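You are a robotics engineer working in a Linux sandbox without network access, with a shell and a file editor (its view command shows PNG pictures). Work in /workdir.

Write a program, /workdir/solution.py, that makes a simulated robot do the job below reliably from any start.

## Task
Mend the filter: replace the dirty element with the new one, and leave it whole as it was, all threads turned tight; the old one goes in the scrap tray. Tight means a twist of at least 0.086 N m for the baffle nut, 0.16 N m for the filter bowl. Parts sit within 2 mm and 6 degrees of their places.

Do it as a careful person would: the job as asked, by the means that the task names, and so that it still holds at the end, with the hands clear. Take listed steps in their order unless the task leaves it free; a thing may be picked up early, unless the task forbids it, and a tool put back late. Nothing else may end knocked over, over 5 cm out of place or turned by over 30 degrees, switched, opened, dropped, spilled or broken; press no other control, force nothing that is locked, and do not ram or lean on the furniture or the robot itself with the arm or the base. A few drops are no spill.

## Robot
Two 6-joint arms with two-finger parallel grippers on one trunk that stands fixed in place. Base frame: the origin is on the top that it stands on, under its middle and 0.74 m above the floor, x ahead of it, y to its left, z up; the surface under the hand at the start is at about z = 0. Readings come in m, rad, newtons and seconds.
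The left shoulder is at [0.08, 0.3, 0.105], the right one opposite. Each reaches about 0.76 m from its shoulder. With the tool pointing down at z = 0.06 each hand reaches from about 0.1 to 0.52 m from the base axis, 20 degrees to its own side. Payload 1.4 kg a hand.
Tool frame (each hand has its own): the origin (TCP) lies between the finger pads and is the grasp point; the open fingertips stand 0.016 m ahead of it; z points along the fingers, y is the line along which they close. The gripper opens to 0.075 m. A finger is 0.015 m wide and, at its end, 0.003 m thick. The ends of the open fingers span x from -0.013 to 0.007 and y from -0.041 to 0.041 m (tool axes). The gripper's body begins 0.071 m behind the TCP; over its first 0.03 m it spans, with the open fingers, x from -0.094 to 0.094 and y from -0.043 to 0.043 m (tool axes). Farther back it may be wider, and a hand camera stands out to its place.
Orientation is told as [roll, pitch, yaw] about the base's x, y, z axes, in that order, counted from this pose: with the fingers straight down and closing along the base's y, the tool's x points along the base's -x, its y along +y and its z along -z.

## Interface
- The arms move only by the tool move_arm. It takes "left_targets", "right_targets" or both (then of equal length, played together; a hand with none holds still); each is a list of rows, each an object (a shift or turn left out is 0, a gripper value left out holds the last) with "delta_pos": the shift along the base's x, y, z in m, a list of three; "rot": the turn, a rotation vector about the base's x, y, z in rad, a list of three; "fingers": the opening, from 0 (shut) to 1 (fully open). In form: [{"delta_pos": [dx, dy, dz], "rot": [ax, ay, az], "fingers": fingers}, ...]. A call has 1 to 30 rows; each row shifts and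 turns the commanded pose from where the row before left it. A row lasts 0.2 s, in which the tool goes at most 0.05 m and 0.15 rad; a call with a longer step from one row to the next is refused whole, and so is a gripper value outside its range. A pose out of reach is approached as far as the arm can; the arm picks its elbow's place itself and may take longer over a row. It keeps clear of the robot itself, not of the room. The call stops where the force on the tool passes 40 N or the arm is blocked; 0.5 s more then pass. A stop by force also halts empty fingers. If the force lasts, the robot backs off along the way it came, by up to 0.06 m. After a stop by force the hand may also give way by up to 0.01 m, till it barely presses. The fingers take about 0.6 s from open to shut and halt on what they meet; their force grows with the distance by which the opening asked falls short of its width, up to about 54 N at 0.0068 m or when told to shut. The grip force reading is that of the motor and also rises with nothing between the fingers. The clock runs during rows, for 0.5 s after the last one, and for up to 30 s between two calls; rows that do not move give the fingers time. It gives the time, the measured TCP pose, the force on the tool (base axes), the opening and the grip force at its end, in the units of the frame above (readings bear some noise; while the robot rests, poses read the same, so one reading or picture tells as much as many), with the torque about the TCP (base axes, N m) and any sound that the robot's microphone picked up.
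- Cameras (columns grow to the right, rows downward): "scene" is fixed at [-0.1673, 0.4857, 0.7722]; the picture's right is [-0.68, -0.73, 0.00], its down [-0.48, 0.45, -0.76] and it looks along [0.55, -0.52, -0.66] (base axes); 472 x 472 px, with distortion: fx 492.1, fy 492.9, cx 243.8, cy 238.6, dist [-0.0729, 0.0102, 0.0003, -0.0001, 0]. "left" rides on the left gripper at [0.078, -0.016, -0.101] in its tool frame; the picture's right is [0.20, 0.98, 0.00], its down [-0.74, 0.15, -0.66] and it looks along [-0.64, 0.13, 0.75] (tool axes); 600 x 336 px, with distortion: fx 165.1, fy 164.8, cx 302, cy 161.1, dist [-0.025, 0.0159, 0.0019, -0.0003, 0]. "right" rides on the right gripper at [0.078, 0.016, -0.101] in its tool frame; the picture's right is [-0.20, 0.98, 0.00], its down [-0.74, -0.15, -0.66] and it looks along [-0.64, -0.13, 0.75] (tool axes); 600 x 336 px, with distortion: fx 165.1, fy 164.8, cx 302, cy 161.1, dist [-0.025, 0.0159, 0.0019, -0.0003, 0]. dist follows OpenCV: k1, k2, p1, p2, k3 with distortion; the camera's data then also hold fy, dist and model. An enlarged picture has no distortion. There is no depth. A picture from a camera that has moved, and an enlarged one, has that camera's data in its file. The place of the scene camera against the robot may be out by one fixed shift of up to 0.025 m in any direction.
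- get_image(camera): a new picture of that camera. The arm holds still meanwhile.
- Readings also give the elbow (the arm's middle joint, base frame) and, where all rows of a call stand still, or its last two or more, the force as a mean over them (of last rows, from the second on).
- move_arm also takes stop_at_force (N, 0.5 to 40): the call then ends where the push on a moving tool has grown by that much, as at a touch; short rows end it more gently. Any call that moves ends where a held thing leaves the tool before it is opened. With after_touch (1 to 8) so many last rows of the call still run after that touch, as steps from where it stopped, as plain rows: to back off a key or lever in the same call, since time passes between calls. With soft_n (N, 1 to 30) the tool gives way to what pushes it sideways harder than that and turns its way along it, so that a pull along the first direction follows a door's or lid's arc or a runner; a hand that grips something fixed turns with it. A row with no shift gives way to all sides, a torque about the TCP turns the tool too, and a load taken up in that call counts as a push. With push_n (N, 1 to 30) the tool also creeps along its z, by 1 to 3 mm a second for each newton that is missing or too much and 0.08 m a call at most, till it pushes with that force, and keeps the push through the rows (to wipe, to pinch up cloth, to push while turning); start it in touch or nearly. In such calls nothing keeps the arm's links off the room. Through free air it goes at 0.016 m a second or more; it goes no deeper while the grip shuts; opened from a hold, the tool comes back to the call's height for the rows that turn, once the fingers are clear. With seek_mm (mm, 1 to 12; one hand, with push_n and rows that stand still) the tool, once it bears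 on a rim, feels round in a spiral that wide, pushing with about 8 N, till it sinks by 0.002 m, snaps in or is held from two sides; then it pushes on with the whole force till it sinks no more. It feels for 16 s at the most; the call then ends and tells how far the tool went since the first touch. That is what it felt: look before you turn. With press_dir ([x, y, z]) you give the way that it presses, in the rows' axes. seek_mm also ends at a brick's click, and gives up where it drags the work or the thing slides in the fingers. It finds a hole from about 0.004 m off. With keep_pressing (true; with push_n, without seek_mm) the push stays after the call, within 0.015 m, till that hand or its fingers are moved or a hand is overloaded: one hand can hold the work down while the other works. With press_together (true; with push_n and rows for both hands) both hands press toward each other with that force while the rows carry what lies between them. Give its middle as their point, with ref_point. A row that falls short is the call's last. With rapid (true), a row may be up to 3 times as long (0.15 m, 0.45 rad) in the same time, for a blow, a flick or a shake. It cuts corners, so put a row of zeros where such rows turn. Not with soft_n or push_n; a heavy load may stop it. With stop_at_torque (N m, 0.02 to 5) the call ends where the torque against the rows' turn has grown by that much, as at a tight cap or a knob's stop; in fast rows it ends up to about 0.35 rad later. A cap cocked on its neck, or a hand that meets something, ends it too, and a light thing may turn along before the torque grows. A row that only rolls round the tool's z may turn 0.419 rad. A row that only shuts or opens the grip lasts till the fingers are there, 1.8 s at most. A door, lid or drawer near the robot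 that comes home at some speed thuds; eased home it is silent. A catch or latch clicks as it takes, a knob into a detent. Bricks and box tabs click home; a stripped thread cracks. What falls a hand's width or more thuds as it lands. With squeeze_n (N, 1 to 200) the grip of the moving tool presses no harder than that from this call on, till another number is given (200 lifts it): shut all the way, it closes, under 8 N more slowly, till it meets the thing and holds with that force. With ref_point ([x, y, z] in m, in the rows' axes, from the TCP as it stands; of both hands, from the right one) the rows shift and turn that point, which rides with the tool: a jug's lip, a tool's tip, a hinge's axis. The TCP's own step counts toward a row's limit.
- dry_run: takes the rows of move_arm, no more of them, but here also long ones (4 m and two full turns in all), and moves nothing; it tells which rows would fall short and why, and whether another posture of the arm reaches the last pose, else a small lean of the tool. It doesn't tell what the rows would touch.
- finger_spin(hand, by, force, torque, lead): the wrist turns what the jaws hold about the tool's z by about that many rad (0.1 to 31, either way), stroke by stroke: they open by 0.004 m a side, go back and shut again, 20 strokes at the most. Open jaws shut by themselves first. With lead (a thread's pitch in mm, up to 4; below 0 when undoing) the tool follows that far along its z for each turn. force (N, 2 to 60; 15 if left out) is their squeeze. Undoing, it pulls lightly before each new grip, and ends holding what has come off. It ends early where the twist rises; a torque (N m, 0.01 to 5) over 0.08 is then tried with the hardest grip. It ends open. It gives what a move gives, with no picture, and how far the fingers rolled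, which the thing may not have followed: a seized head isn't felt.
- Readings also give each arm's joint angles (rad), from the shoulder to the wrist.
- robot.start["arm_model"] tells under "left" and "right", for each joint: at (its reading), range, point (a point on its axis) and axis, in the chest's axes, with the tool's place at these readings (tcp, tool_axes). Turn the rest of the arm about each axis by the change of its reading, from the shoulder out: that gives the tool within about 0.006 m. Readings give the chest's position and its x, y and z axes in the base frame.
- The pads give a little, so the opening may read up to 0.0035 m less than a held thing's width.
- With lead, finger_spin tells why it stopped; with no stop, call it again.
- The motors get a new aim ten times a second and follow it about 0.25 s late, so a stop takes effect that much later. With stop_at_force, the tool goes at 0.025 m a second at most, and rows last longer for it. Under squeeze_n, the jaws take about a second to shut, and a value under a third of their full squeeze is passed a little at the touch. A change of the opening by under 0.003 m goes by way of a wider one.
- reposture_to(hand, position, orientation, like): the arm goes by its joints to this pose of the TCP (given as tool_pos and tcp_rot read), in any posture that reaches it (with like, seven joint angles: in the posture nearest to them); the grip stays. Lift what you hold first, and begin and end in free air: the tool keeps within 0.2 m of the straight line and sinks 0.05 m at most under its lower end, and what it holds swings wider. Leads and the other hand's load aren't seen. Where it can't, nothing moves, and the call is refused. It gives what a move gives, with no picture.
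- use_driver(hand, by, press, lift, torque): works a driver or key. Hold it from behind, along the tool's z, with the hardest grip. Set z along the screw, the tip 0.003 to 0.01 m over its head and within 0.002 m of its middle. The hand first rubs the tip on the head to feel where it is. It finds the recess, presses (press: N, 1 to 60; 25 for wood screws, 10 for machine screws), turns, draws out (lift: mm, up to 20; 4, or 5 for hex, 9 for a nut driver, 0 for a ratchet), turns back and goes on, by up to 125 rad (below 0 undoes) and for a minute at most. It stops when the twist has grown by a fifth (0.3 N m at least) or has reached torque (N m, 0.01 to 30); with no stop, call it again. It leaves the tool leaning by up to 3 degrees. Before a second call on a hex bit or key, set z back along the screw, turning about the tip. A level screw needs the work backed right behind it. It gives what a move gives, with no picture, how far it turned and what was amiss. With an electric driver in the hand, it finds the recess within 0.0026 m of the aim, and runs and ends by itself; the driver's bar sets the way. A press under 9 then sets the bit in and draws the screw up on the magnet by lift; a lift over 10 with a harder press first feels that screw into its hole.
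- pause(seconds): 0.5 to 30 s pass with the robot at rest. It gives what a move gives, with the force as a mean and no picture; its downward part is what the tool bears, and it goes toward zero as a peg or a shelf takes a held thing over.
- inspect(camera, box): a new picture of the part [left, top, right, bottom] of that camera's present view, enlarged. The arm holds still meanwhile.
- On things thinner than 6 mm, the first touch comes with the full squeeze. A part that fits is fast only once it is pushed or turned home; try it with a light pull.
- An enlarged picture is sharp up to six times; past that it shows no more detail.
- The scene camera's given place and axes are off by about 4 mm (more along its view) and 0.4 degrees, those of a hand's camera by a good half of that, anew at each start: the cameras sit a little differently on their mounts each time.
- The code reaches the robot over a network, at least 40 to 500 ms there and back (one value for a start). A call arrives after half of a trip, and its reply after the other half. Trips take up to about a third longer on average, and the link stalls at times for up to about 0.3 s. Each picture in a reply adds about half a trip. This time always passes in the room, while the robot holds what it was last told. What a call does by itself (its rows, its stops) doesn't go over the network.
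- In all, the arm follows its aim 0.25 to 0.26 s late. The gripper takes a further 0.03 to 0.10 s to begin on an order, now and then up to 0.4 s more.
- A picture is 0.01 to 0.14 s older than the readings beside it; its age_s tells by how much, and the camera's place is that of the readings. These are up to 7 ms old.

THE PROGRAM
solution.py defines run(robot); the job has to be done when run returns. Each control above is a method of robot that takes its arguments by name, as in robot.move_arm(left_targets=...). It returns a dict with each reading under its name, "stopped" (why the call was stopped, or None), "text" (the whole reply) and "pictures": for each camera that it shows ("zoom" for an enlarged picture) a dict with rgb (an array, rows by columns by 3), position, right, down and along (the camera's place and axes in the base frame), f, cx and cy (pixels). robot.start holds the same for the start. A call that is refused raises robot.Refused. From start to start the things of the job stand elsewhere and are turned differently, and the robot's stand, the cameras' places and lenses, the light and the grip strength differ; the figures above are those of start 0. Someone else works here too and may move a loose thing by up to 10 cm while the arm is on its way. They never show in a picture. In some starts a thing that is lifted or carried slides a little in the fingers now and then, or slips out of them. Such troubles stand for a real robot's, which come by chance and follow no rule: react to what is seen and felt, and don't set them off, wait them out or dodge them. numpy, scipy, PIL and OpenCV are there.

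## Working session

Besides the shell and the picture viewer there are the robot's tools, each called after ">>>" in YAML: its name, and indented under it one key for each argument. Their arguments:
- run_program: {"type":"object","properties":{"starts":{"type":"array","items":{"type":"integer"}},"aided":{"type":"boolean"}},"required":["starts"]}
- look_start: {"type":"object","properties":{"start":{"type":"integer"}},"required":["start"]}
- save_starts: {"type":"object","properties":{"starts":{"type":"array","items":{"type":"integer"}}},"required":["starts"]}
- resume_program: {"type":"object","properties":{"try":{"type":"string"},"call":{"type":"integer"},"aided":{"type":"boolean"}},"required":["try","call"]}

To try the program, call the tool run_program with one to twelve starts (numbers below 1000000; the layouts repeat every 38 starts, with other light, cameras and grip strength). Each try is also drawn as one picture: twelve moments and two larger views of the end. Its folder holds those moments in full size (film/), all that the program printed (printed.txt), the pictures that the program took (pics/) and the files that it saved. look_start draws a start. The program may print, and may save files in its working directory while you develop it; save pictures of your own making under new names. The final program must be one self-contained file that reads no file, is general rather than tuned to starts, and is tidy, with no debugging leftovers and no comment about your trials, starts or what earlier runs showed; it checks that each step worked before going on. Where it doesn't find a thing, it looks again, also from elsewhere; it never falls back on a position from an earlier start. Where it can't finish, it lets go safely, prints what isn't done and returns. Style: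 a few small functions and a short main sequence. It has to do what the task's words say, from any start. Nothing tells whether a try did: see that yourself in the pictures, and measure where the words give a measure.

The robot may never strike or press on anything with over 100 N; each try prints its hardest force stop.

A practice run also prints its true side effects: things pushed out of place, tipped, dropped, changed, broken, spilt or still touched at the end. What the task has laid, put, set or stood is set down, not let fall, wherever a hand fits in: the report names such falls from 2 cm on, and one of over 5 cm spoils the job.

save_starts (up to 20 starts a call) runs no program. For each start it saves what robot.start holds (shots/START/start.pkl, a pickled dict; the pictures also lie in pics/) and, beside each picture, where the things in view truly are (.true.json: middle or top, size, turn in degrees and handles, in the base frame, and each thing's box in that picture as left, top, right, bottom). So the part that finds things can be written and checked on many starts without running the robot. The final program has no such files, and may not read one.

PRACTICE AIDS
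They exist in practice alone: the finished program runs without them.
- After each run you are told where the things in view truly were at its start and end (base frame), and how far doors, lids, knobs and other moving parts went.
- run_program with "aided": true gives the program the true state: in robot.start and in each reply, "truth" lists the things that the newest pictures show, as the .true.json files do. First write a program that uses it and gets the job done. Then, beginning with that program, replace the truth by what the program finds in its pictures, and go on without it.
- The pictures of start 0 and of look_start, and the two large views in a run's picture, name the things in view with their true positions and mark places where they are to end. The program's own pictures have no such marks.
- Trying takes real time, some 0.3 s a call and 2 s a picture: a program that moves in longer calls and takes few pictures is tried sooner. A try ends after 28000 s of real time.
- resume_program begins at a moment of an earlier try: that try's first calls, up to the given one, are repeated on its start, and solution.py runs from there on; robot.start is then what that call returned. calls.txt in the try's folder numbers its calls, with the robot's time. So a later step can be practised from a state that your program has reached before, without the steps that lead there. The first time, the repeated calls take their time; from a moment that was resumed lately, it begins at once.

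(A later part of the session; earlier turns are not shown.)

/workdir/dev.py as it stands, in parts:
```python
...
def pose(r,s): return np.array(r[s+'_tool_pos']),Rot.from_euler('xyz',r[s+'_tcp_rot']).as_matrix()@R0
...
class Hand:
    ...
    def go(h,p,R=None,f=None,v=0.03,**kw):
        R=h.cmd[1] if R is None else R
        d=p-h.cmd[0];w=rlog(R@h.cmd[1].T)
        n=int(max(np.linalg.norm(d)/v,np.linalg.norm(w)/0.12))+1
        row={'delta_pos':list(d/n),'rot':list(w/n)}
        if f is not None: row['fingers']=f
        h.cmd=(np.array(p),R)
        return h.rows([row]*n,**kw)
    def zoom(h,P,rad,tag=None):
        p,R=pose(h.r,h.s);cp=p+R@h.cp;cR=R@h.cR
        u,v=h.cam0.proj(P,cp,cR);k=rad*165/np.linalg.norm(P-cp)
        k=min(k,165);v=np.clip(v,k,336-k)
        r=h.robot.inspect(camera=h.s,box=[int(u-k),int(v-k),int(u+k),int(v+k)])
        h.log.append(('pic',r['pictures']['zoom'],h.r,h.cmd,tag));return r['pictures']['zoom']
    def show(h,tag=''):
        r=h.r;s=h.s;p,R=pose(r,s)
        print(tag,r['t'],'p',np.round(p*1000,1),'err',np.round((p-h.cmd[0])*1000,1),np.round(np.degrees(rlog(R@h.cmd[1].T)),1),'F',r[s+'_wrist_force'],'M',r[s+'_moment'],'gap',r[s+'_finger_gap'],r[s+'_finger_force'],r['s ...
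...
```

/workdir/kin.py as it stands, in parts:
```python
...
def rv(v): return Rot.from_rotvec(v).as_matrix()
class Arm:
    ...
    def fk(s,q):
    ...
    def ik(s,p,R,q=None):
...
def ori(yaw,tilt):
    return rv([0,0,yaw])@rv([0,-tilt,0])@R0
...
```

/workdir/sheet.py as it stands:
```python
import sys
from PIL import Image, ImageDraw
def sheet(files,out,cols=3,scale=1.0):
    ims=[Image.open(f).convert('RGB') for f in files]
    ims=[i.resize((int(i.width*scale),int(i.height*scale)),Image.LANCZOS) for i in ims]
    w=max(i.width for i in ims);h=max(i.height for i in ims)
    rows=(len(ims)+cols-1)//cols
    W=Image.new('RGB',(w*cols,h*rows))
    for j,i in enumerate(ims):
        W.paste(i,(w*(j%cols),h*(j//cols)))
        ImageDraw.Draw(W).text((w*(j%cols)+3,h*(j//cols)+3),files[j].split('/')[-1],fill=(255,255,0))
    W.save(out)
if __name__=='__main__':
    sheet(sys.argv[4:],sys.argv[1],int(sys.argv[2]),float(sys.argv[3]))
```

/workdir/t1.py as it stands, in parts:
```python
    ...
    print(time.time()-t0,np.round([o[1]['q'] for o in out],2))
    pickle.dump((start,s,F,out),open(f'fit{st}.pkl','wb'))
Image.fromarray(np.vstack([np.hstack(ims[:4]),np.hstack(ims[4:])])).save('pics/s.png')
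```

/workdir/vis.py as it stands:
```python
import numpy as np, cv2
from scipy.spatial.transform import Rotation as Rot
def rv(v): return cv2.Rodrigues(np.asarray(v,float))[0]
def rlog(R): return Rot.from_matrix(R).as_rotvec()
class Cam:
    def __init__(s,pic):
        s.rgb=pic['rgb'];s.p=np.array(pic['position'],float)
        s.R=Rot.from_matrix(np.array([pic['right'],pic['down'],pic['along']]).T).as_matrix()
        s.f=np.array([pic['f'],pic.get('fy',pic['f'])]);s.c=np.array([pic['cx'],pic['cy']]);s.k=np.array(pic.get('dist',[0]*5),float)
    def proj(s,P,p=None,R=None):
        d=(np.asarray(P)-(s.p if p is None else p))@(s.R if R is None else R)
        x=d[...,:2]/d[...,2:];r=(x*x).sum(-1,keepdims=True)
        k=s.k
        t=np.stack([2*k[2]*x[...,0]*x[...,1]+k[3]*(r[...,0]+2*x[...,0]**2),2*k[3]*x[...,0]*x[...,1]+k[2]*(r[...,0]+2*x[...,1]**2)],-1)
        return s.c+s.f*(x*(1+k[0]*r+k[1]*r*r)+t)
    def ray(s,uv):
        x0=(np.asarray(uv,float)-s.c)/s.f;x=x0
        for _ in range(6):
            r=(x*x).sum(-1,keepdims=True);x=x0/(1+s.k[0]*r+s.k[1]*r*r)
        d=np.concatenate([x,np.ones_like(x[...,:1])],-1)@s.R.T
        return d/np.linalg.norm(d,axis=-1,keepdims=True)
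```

```bash
cd /workdir; cat > t2.py <<'E'
import pickle
from edge import *
from kin import *
from dev import pose
np.set_printoptions(linewidth=220,suppress=True)
def gn(res,n,sig,it=6):
    x=np.zeros(n)
    for i in range(it):
        r=res(x)
        if i<3: J=np.stack([(res(x+1e-5*e)-r)/1e-5 for e in np.eye(n)],1)
        w=1/(1+(r/3)**2) if i>1 else np.ones(len(r))
        x=x-np.linalg.solve(J.T@(J*w[:,None])+np.diag(1/sig**2),J.T@(w*r)+x/sig**2)
    return x
for st in (2,10,15,0):
    start,s,F,out=pickle.load(open(f'fit{st}.pkl','rb'))
    arm=Arm(start,s);D=[]
    for cam,f,r,cmd in out:
        q=np.array(r[s+'_joint angles'])[[0,1,3,4,5,6]];p,R=pose(r,s)
        qc=arm.ik(cmd[0],cmd[1],q)
        pf,Rf,J,P=arm.fk(q)
        if f['q']>0.55: D.append(dict(q=q,p=p,R=R,cam=cam,f=f,lag=qc-q,J=J,P=P,cp=R.T@(cam.p-p),cR=R.T@cam.R,pf=pf,Rf=Rf))
    def grav(d):
        P=d['P'];A=d['J'][3:].T
        pts=[(1,(P[1]+P[2])/2,1.4),(2,(P[2]+P[3])/2,1.0),(3,(P[3]+P[4])/2,.45),(4,P[5],.4),(5,P[5]+0.06*d['R'][:,2],.7)]
        return np.array([sum(A[j]@np.cross(c-P[j],[0,0,-9.81*m]) for k,c,m in pts if k>=j) for j in range(6)])
    for d in D: d['g']=grav(d)
    print(st)
    for mode in (0,1,2,4,8,15):
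        def res(x,raw=False):
            o=[]
            for d in D:
                dq=x[:6]+(x[12:18]*d['g'] if mode&1 else 0)+(x[18:24]*np.tanh(d['lag']/0.003) if mode&2 else 0)+(x[24:30]*(d['q']-arm.at) if mode&4 else 0)
                pb,Rb,_,_=arm.fk(d['q']+dq)
                p=d['p']+pb-d['pf'];R=Rb@d['Rf'].T@d['R']
                if mode&8: p=p+R@x[30:33];R=R@rv(x[33:36])
                cp=p+R@(d['cp']+x[6:9]);cR=R@rv(x[9:12])@d['cR']
                G=F+[0,0,.06];f=d['f']
                e=cp+cR@f['R'].T@(G-f['p'])-G
                o.append(np.r_[e*1000,np.degrees(rlog(f['R']@cR.T))])
            o=np.array(o)
            if raw: return o
            return (o/[.4,.4,.4,.2,.2,.2]).ravel()
        x=gn(res,36,np.repeat([.05,.05,.002,.005,.01,.01,.01,.01,.02,.02,.005,.03],3))
        print(' ',mode,'rms',np.round(res(x,1).std(0),2),'off',np.round(np.degrees(x[:6]),1),'cam',np.round(x[6:9]*1000,1),np.round(np.degrees(x[9:12]),2),*(['k',np.round(x[12:18]*1000,1)]*(mode&1)),*(['bl',np.round(np.degrees(x[18:24]),2)]*bool(mode&2)),*(['gain',np.round(x[24:30]*100,1)]*bool(mode&4)),*(['tool',np.round(x[30:33]*1000,1),np.round(np.degrees(x[33:]),1)]*bool(mode&8)))
E
time python3 t2.py
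```

```text
2
  0 rms [0.93 1.04 2.11 0.15 0.22 0.28] off [ 0.9 -3.6  3.1 -3.2 -1.   6.5] cam [ 1.2 -1.   5.6] [ 0.17 -0.38  0.12]
  1 rms [0.75 0.81 0.49 0.23 0.34 0.28] off [ 0.9 -5.6  6.1 -3.7 -0.9  6.6] cam [-0.2 -0.9  5.6] [ 0.12 -0.45  0.11] k [ 0.   5.3 -8.4 14.6 31.3 -0. ]
  2 rms [0.85 0.97 1.78 0.17 0.23 0.27] off [ 0.9 -3.5  3.3 -3.5 -0.9  6.5] cam [ 1.1 -0.9  4.2] [ 0.11 -0.4   0.12] bl [-0.1   0.02 -0.13 -0.04 -0.02  0.01]
  4 rms [0.8  0.69 0.43 0.2  0.3  0.3 ] off [ 0.2 -2.8  2.7 -2.5 -0.9  6.5] cam [-0.  -0.9  9.5] [ 0.09 -0.55  0.11] gain [ 1.8  4.2 -0.4 -2.2 -3.3  0.2]
  8 rms [0.94 1.06 2.08 0.15 0.23 0.28] off [ 0.9 -3.5  2.9 -3.  -1.   4.8] cam [ 0.1 -0.   0.8] [0.01 0.02 0.05] tool [ 0.7 -0.   4.9] [ 0.2 -0.4  1.9]
  15 rms [0.53 0.47 0.33 0.18 0.28 0.3 ] off [-0.2 -3.9  2.9 -1.  -0.9  4.7] cam [0.  0.  2.2] [-0.01  0.02  0.05] k [ 0.   3.1 -7.9 15.7  8.7  0. ] bl [-0.14 -0.03 -0.04 -0.01 -0.03 -0.02] gain [ 2.8  2.6  0.6 -2.4 -4.6  0.3] tool [-0.2  0.1 13.6] [ 0.1 -1.   1.8]
10
  0 rms [1.02 0.8  0.84 0.25 0.24 0.28] off [ 2.  -0.1 -0.2 -1.7  1.2 -0.3] cam [ 4.1 -0.5  2.1] [-0.79 -0.2   0.  ]
  1 rms [1.   0.75 0.8  0.25 0.25 0.27] off [ 2.  -0.5 -0.7 -1.6  1.2 -0.3] cam [ 3.5 -0.5  2.7] [-0.79 -0.3  -0.  ] k [ 0.   0.8  2.   2.1 17.6  0. ]
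  2 rms [0.93 0.76 0.83 0.25 0.24 0.23] off [ 2.  -0.2 -0.  -1.7  1.2 -0.3] cam [ 3.8 -0.5  1.9] [-0.8  -0.23 -0.  ] bl [-0.1  -0.02 -0.04 -0.03 -0.07 -0.09]
  4 rms [0.9  0.83 0.84 0.26 0.24 0.25] off [ 2.5 -0.2 -0.1 -1.6  1.2 -0.3] cam [ 3.5 -0.5  2.6] [-0.78 -0.36 -0.  ] gain [-1.   0.1 -0.2 -0.6 -1.9 -0.1]
  8 rms [1.02 0.8  0.83 0.25 0.24 0.28] off [ 1.9 -0.1 -0.2 -1.6  1.1 -0.5] cam [0.5 0.1 0.3] [-0.04  0.02 -0.  ] tool [3.3 0.5 1.6] [-0.8 -0.2 -0.1]
  15 rms [0.86 0.76 0.76 0.24 0.25 0.23] off [ 1.9 -1.1 -0.7 -1.2  1.1 -0.4] cam [0.4 0.1 0.5] [-0.04  0.01 -0.01] k [0.  2.3 0.4 5.2 4.1 0. ] bl [-0.1  -0.03 -0.03 -0.01 -0.04 -0.09] gain [-0.  -0.8  0.3 -0.1 -2.   0.1] tool [2.5 0.6 3.2] [-0.8 -0.5  0. ]
15
  0 rms [0.7  0.69 0.45 0.17 0.28 0.38] off [ 0.3 -0.6  0.6 -0.   1.1  3.1] cam [ 2.5 -0.1 -1.2] [ 0.15 -0.29  0.05]
  1 rms [0.67 0.69 0.44 0.17 0.27 0.38] off [ 0.3 -0.6 -0.7  0.1  1.1  3.1] cam [ 2.6 -0.2 -0.2] [ 0.12 -0.24  0.06] k [ 0.   0.2  3.4  2.4 -2.6  0. ]
  2 rms [0.71 0.56 0.44 0.17 0.28 0.37] off [ 0.1 -0.6  0.5  0.   1.   2.9] cam [ 2.4  0.2 -1.1] [ 0.16 -0.31  0.03] bl [-0.11 -0.02  0.11 -0.    0.02  0.06]
  4 rms [0.73 0.62 0.42 0.17 0.27 0.39] off [ 0.3 -0.6  0.5  0.   1.1  3.2] cam [ 2.6 -0.3 -1.1] [ 0.12 -0.24  0.06] gain [-0.8  0.2  0.1 -0.7 -0.  -0.3]
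  8 rms [0.7  0.69 0.44 0.16 0.28 0.38] off [ 0.3 -0.6  0.6 -0.   1.1  2.4] cam [ 0.3  0.  -0.3] [-0.   -0.    0.02] tool [ 1.7  0.1 -1.6] [ 0.2 -0.3  0.7]
  15 rms [0.69 0.44 0.42 0.17 0.27 0.37] off [ 0.1 -1.4  0.2 -0.3  1.   2.3] cam [ 0.3  0.  -0.3] [ 0.   -0.    0.02] k [ 0.   2.5  1.3  3.1 -0.3  0. ] bl [-0.11 -0.01  0.23 -0.03  0.03  0.09] gain [-0.9 -1.5  0.  -0.1  0.4 -0.3] tool [ 1.8  0.3 -2.1] [ 0.2 -0.2  0.7]
0
  0 rms [1.03 1.21 1.04 0.19 0.28 0.25] off [-0.   0.4 -0.2  1.1  1.2  0.3] cam [ 0.8  2.8 -0.8] [ 0.12  0.26 -0.11]
  1 rms [0.8  1.23 0.43 0.19 0.31 0.25] off [-0.   1.6 -1.8  2.   1.2  0.3] cam [2.  2.9 3.1] [ 0.14  0.1  -0.12] k [ 0.  -2.2  1.   7.1  5.7  0. ]
  2 rms [0.97 0.85 0.97 0.19 0.28 0.21] off [ 0.   0.5 -0.4  1.3  1.2  0.3] cam [ 1.4  2.7 -0.4] [ 0.15  0.18 -0.11] bl [-0.18 -0.1  -0.05 -0.05 -0.1  -0.14]
  4 rms [1.01 0.84 0.44 0.19 0.3  0.23] off [ 1.3  0.5 -0.9  1.6  1.2  0.3] cam [2.  2.8 0.6] [ 0.13  0.11 -0.12] gain [-3.5 -1.9 -0.1 -0.1 -0.4 -0.1]
  8 rms [1.03 1.21 1.04 0.19 0.28 0.25] off [-0.   0.4 -0.2  1.1  1.2  0.2] cam [ 0.2  0.4 -0.1] [-0.    0.02 -0.  ] tool [ 1.1  2.4 -0.4] [ 0.1  0.3 -0.2]
  15 rms [0.7  0.73 0.39 0.18 0.3  0.2 ] off [ 0.9  1.6 -1.8  1.8  1.3  0.5] cam [0.3 0.4 0.4] [-0.01  0.02 -0.  ] k [ 0.  -1.5  0.8 18.3  0.7  0. ] bl [-0.15 -0.03 -0.02 -0.01 -0.11 -0.17] gain [-2.2  0.5  1.   2.2 -0.7  0.1] tool [2.1 2.4 2.2] [ 0.2 -0.  -0. ]
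real	0m18.091s
user	0m18.061s
sys	0m0.118s
```

```bash
cd /workdir; cat > solution.py <<'E'
import sys; sys.path.insert(0,'/workdir')
from dev import *
np.set_printoptions(linewidth=220,suppress=True)
def run(robot):
    h=Hand(robot,'right');g=Hand(robot,'left')
    h.go(np.array([0.36,-0.29,0.2]),ori(0,0.4))
    h.go(np.array([0.25,-0.15,0.165]),ori(0,0))
    g.go(np.array([0.33,0.29,0.2]),ori(0,0.4))
    g.go(np.array([0.25,0.05,0.2]),ori(-1.5,0.85))
    for f in (1,0.3,0):
        h.go(h.cmd[0],f=f);h.go(h.cmd[0]);h.show()
        h.log.append(('pic',robot.inspect(camera='right',box=[215,105,395,205])['pictures']['zoom'],h.r,h.cmd,f))
        if f==1: g.zoom(np.array([0.27,-0.15,0.22]),0.11)
    h.go(h.cmd[0],f=1)
    q=h.arm.ik(*h.cmd)
    def rd(): return h.arm.ik(*pose(h.r,'right'))
    q0=q.copy()
    for d in (0.04,.003,.003,.003,.006,-.003,-.006,-.006,-.006,-.006,-.003,-.003,0,0.02,0.004,-0.04,0):
        q=q+d*np.array([1,-1,1,-1,1,1]);p,R,_,_=h.arm.fk(q);h.go(p,R)
        print(d,np.round((rd()-q0)*1000*[1,-1,1,-1,1,1],1),'lag',np.round((q-rd())*1000*[1,-1,1,-1,1,1],1),h.r['right_wrist_force'],h.r['right_moment'])
    pickle.dump((robot.start,h.log,g.log),open('log.pkl','wb'))
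E
```

```text
(no output)
```

>>> run_program:
  starts: [8]
  aided: true

```text
start 8: the program ran to its end; ended at 32 s after 32 calls; force stops 0; side effects: none; picture: runs/008_start8/film.png
truly, at the start (base frame, m): new element middle [0.205, 0.013, 0.014], turned -111.0 degrees; baffle nut middle [0.368, 0.075, 0.091], turned -90.0 degrees; filter bowl middle [0.368, 0.075, 0.086], turned -90.0 degrees; bowl guard middle [0.368, 0.075, 0.074], turned -90.0 degrees; dirty element middle [0.368, 0.075, 0.068], turned -90.0 degrees; scrap tray top [0.306, -0.118, 0.004], turned 94.0 degrees; green lens middle [0.328, 0.445, 0.029], turned 90.0 degrees; scrap tray middle [0.306, -0.118, 0.015], turned -86.0 degrees; buzzer middle [0.418, 0.51, 0.014], turned 90.0 degrees; red lens middle [0.298, 0.53, 0.029], turned 90.0 degrees; air filter leaflet middle [0.583, 0.081, 0.133], turned -94.0 degrees; signal tower leaflet middle [0.637, 0.635, 0.133], turned -90.0 degrees
truly, at the end (base frame, m): new element middle [0.205, 0.013, 0.014], turned -111.0 degrees; baffle nut middle [0.368, 0.075, 0.091], turned -90.0 degrees; filter bowl middle [0.368, 0.075, 0.086], turned -90.0 degrees; bowl guard middle [0.368, 0.075, 0.074], turned -90.0 degrees; dirty element middle [0.368, 0.075, 0.068], turned -90.0 degrees; scrap tray top [0.306, -0.118, 0.004], turned 94.0 degrees; scrap tray middle [0.306, -0.118, 0.015], turned -86.0 degrees; air filter leaflet middle [0.583, 0.081, 0.133], turned -94.0 degrees; green lens middle [0.328, 0.445, 0.029], turned 90.0 degrees
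 10.1 p [ 249.5 -151.2  168.6] err [-0.5 -1.2  3.6] [ 0.3 -1.2 -0.1] F [0.2, -0.3, 0.7] M [0.02, -0.03, 0.05] gap 0.075 0.1 None []
 12.7 p [ 249.4 -151.2  168.7] err [-0.6 -1.2  3.7] [ 0.3 -1.2 -0.1] F [1.2, -0.1, 1.4] M [0.01, -0.01, 0.07] gap 0.0228 0.1 None []
 15.0 p [ 249.3 -151.2  168.6] err [-0.7 -1.2  3.6] [ 0.3 -1.1 -0.1] F [-0.1, -0.4, 1.3] M [0.01, -0.01, 0.01] gap 0.0 40.5 None []
0.04 [34.3 33.2 36.7 32.4 32.1 34.1] lag [5.7 6.8 3.3 7.6 7.9 5.9] [2.3, 0.5, 2.1] [0.04, 0.02, 0.09]
0.003 [38.9 35.6 36.4 32.6 36.6 36.6] lag [ 4.1  7.4  6.6 10.4  6.4  6.4] [3.1, 0.2, 2.7] [0.03, 0.07, 0.01]
0.003 [43.3 36.9 37.2 34.  40.7 40. ] lag [ 2.7  9.1  8.8 12.   5.3  6. ] [2.4, 0.0, 0.6] [0.01, 0.06, 0.05]
0.003 [42.2 38.7 39.1 37.  40.1 37.8] lag [ 6.8 10.3  9.9 12.   8.9 11.2] [1.8, 0.9, 2.4] [-0.01, 0.06, -0.01]
0.006 [48.7 46.9 47.1 42.1 49.7 52.1] lag [ 6.3  8.1  7.9 12.9  5.3  2.9] [0.1, 0.1, 1.4] [0.03, 0.12, 0.06]
-0.003 [48.7 45.5 45.9 40.8 48.5 50.2] lag [ 3.3  6.5  6.1 11.2  3.5  1.8] [2.6, 1.6, 2.4] [0.01, 0.07, 0.05]
-0.006 [42.5 45.9 46.5 41.3 41.1 47. ] lag [ 3.5  0.1 -0.5  4.7  4.9 -1. ] [-0.9, 2.0, -0.4] [-0.01, -0.02, -0.05]
-0.006 [44.1 46.1 46.5 40.9 43.2 43.5] lag [-4.1 -6.1 -6.5 -0.9 -3.2 -3.5] [-3.5, -2.1, -3.4] [0.04, -0.04, -0.05]
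-0.006 [43.9 43.6 43.2 36.5 43.2 45.5] lag [ -9.9  -9.6  -9.2  -2.5  -9.2 -11.5] [-3.3, -1.3, -2.3] [0.01, -0.05, -0.04]
-0.006 [32.2 35.7 39.6 34.6 34.7 35.9] lag [ -4.2  -7.7 -11.6  -6.6  -6.7  -7.9] [-5.0, -1.6, -3.9] [0.01, -0.05, -0.03]
-0.003 [31.7 38.2 38.6 33.4 35.  35.3] lag [ -6.7 -13.2 -13.6  -8.4 -10.  -10.3] [-2.5, -0.9, -2.5] [-0.04, -0.05, -0.05]
-0.003 [25.5 31.2 32.2 28.7 25.1 32.2] lag [ -3.5  -9.2 -10.2  -6.7  -3.1 -10.2] [-3.3, -1.3, -2.2] [-0.02, -0.04, -0.05]
0 [25.3 30.8 31.4 28.3 25.1 32. ] lag [ -3.3  -8.8  -9.4  -6.3  -3.1 -10. ] [-2.7, -0.8, -2.8] [0.0, -0.05, -0.03]
0.02 [35.3 32.2 34.1 38.6 36.5 36.9] lag [6.7 9.8 7.9 3.4 5.5 5.1] [3.7, 2.0, 2.6] [0.02, 0.05, 0.04]
0.004 [38.3 37.8 39.4 42.4 39.4 37.7] lag [7.7 8.2 6.6 3.6 6.6 8.3] [3.3, 0.7, 1.6] [0.01, 0.09, 0.02]
-0.04 [ 9.8 15.8 13.9 10.4 10.5 11.7] lag [-3.8 -9.8 -7.9 -4.4 -4.5 -5.7] [-1.1, 1.0, -1.1] [-0.04, -0.01, -0.06]
0 [ 8.2 16.  14.1 10.4 10.5 12.1] lag [ -2.2 -10.   -8.1  -4.4  -4.5  -6.1] [-3.3, -0.8, -1.3] [-0.03, -0.07, -0.01]
```

```bash
cd /workdir; head -8 runs/008_start8/printed.txt; python3 sheet.py pics/s.png 2 1.5 runs/008_start8/pics/*zoom.png
```

```text
 10.1 p [ 249.5 -151.2  168.6] err [-0.5 -1.2  3.6] [ 0.3 -1.2 -0.1] F [0.2, -0.3, 0.7] M [0.02, -0.03, 0.05] gap 0.075 0.1 None []
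 12.7 p [ 249.4 -151.2  168.7] err [-0.6 -1.2  3.7] [ 0.3 -1.2 -0.1] F [1.2, -0.1, 1.4] M [0.01, -0.01, 0.07] gap 0.0228 0.1 None []
 15.0 p [ 249.3 -151.2  168.6] err [-0.7 -1.2  3.6] [ 0.3 -1.1 -0.1] F [-0.1, -0.4, 1.3] M [0.01, -0.01, 0.01] gap 0.0 40.5 None []
0.04 [34.3 33.2 36.7 32.4 32.1 34.1] lag [5.7 6.8 3.3 7.6 7.9 5.9] [2.3, 0.5, 2.1] [0.04, 0.02, 0.09]
0.003 [38.9 35.6 36.4 32.6 36.6 36.6] lag [ 4.1  7.4  6.6 10.4  6.4  6.4] [3.1, 0.2, 2.7] [0.03, 0.07, 0.01]
0.003 [43.3 36.9 37.2 34.  40.7 40. ] lag [ 2.7  9.1  8.8 12.   5.3  6. ] [2.4, 0.0, 0.6] [0.01, 0.06, 0.05]
0.003 [42.2 38.7 39.1 37.  40.1 37.8] lag [ 6.8 10.3  9.9 12.   8.9 11.2] [1.8, 0.9, 2.4] [-0.01, 0.06, -0.01]
0.006 [48.7 46.9 47.1 42.1 49.7 52.1] lag [ 6.3  8.1  7.9 12.9  5.3  2.9] [0.1, 0.1, 1.4] [0.03, 0.12, 0.06]
```

View /workdir/pics/s.png

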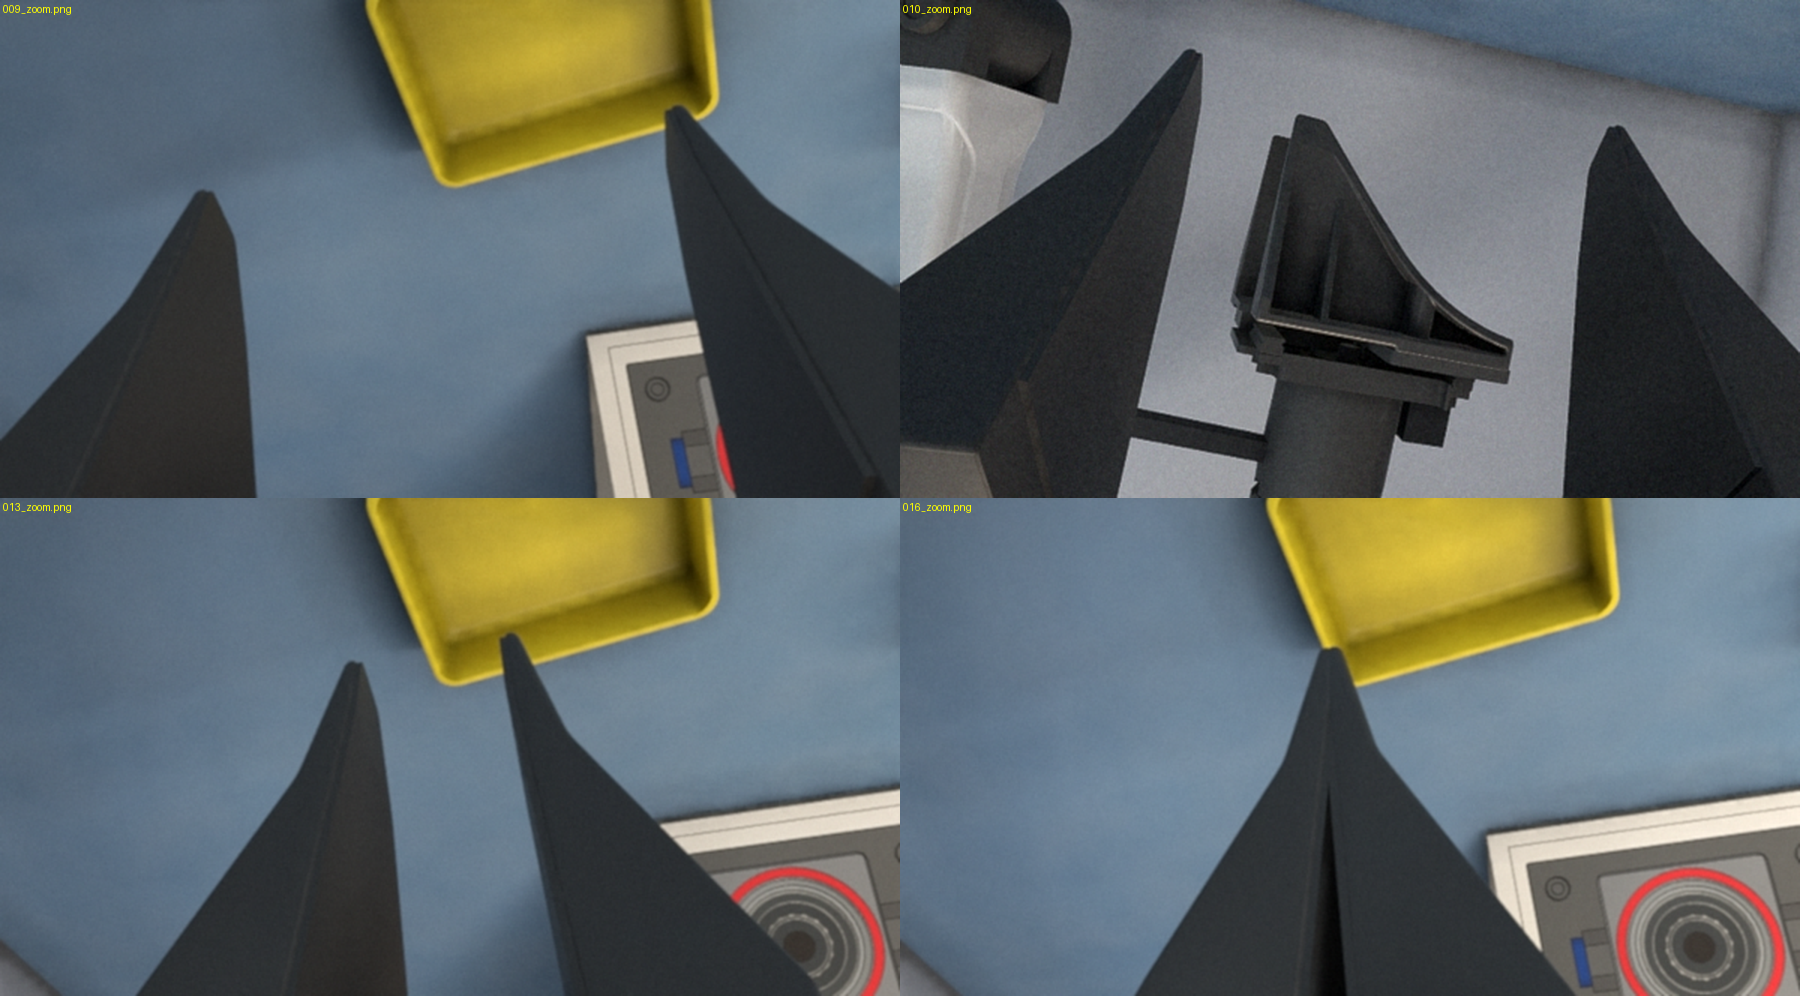

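```bash
cd /workdir; cat > t3.py <<'E'
import pickle
from edge import *
from dev import pose
np.set_printoptions(linewidth=220,suppress=True)
start,hl,gl=pickle.load(open('runs/008_start8/log.pkl','rb'))
def mount(start,s):
    m=start['arm_model'][s];R=Rot.from_matrix(np.array(m['tool_axes']).T).as_matrix();p=np.array(start[s+'_tool_pos']);c=Cam(start['pictures'][s])
    return R.T@(c.p-p),R.T@c.R
M={s:[mount(pickle.load(open(f'shots/{i}/start.pkl','rb')),s) for i in range(38)] for s in ('left','right')}
for s in M: print(s,np.mean([m[0] for m in M[s]],0).round(5),np.std([m[0] for m in M[s]],0).round(5),np.mean([m[1] for m in M[s]],0).round(4).T.tolist(),np.std([m[1] for m in M[s]],0).max())
pics=[e for e in hl if e[0]=='pic'];c=Cam(pics[0][1]);c.p,c.R=mount(start,'right')
def bp(uv,k,val):
    d=c.ray((np.array(uv)+.5)/1.5-.5);return np.round((c.p+d*(val-c.p[k])/d[k])*1000,1)
for uv in [(200,191),(212,192),(124,310),(0,438),(680,107),(668,110),(772,205),(900,290)]: print(uv,bp(uv,0,0.007))
for uv in [(212,192),(235,240),(246,340),(256,497)]: print(uv,bp(uv,1,-0.0375))
for uv in [(668,110),(667,170),(690,290),(742,497)]: print(uv,bp(uv,1,0.0375))
E
python3 t3.py
```

```text
left [ 0.07819 -0.01621 -0.10083] [0.00057 0.00061 0.00014] [[0.203, 0.9792, 0.0001], [-0.7386, 0.1532, -0.6565], [-0.6429, 0.1332, 0.7543]] 0.0009727634254541599
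right [ 0.07815  0.0162  -0.1008 ] [0.00047 0.00045 0.00017] [[-0.2029, 0.9792, 0.0001], [-0.7386, -0.1529, -0.6566], [-0.6429, -0.1333, 0.7543]] 0.0009931092998515427
(200, 191) [  7.  -39.8  15.9]
(212, 192) [  7.  -37.4  14.8]
(124, 310) [  7.  -45.  -13.2]
(0, 438) [  7.  -55.3 -35.1]
(680, 107) [ 7.  41.7 15.3]
(668, 110) [ 7.  39.8 15.1]
(772, 205) [  7.   47.3 -13. ]
(900, 290) [  7.   55.7 -31.8]
(212, 192) [  6.9 -37.5  15.1]
(235, 240) [ -4.  -37.5  15.3]
(246, 340) [-16.4 -37.5   1.8]
(256, 497) [-32.3 -37.5 -20.3]
(668, 110) [13.9 37.5  3.8]
(667, 170) [ 2.2 37.5  5.6]
(690, 290) [-9.6 37.5 -9.4]
(742, 497) [-20.6  37.5 -38.4]
```

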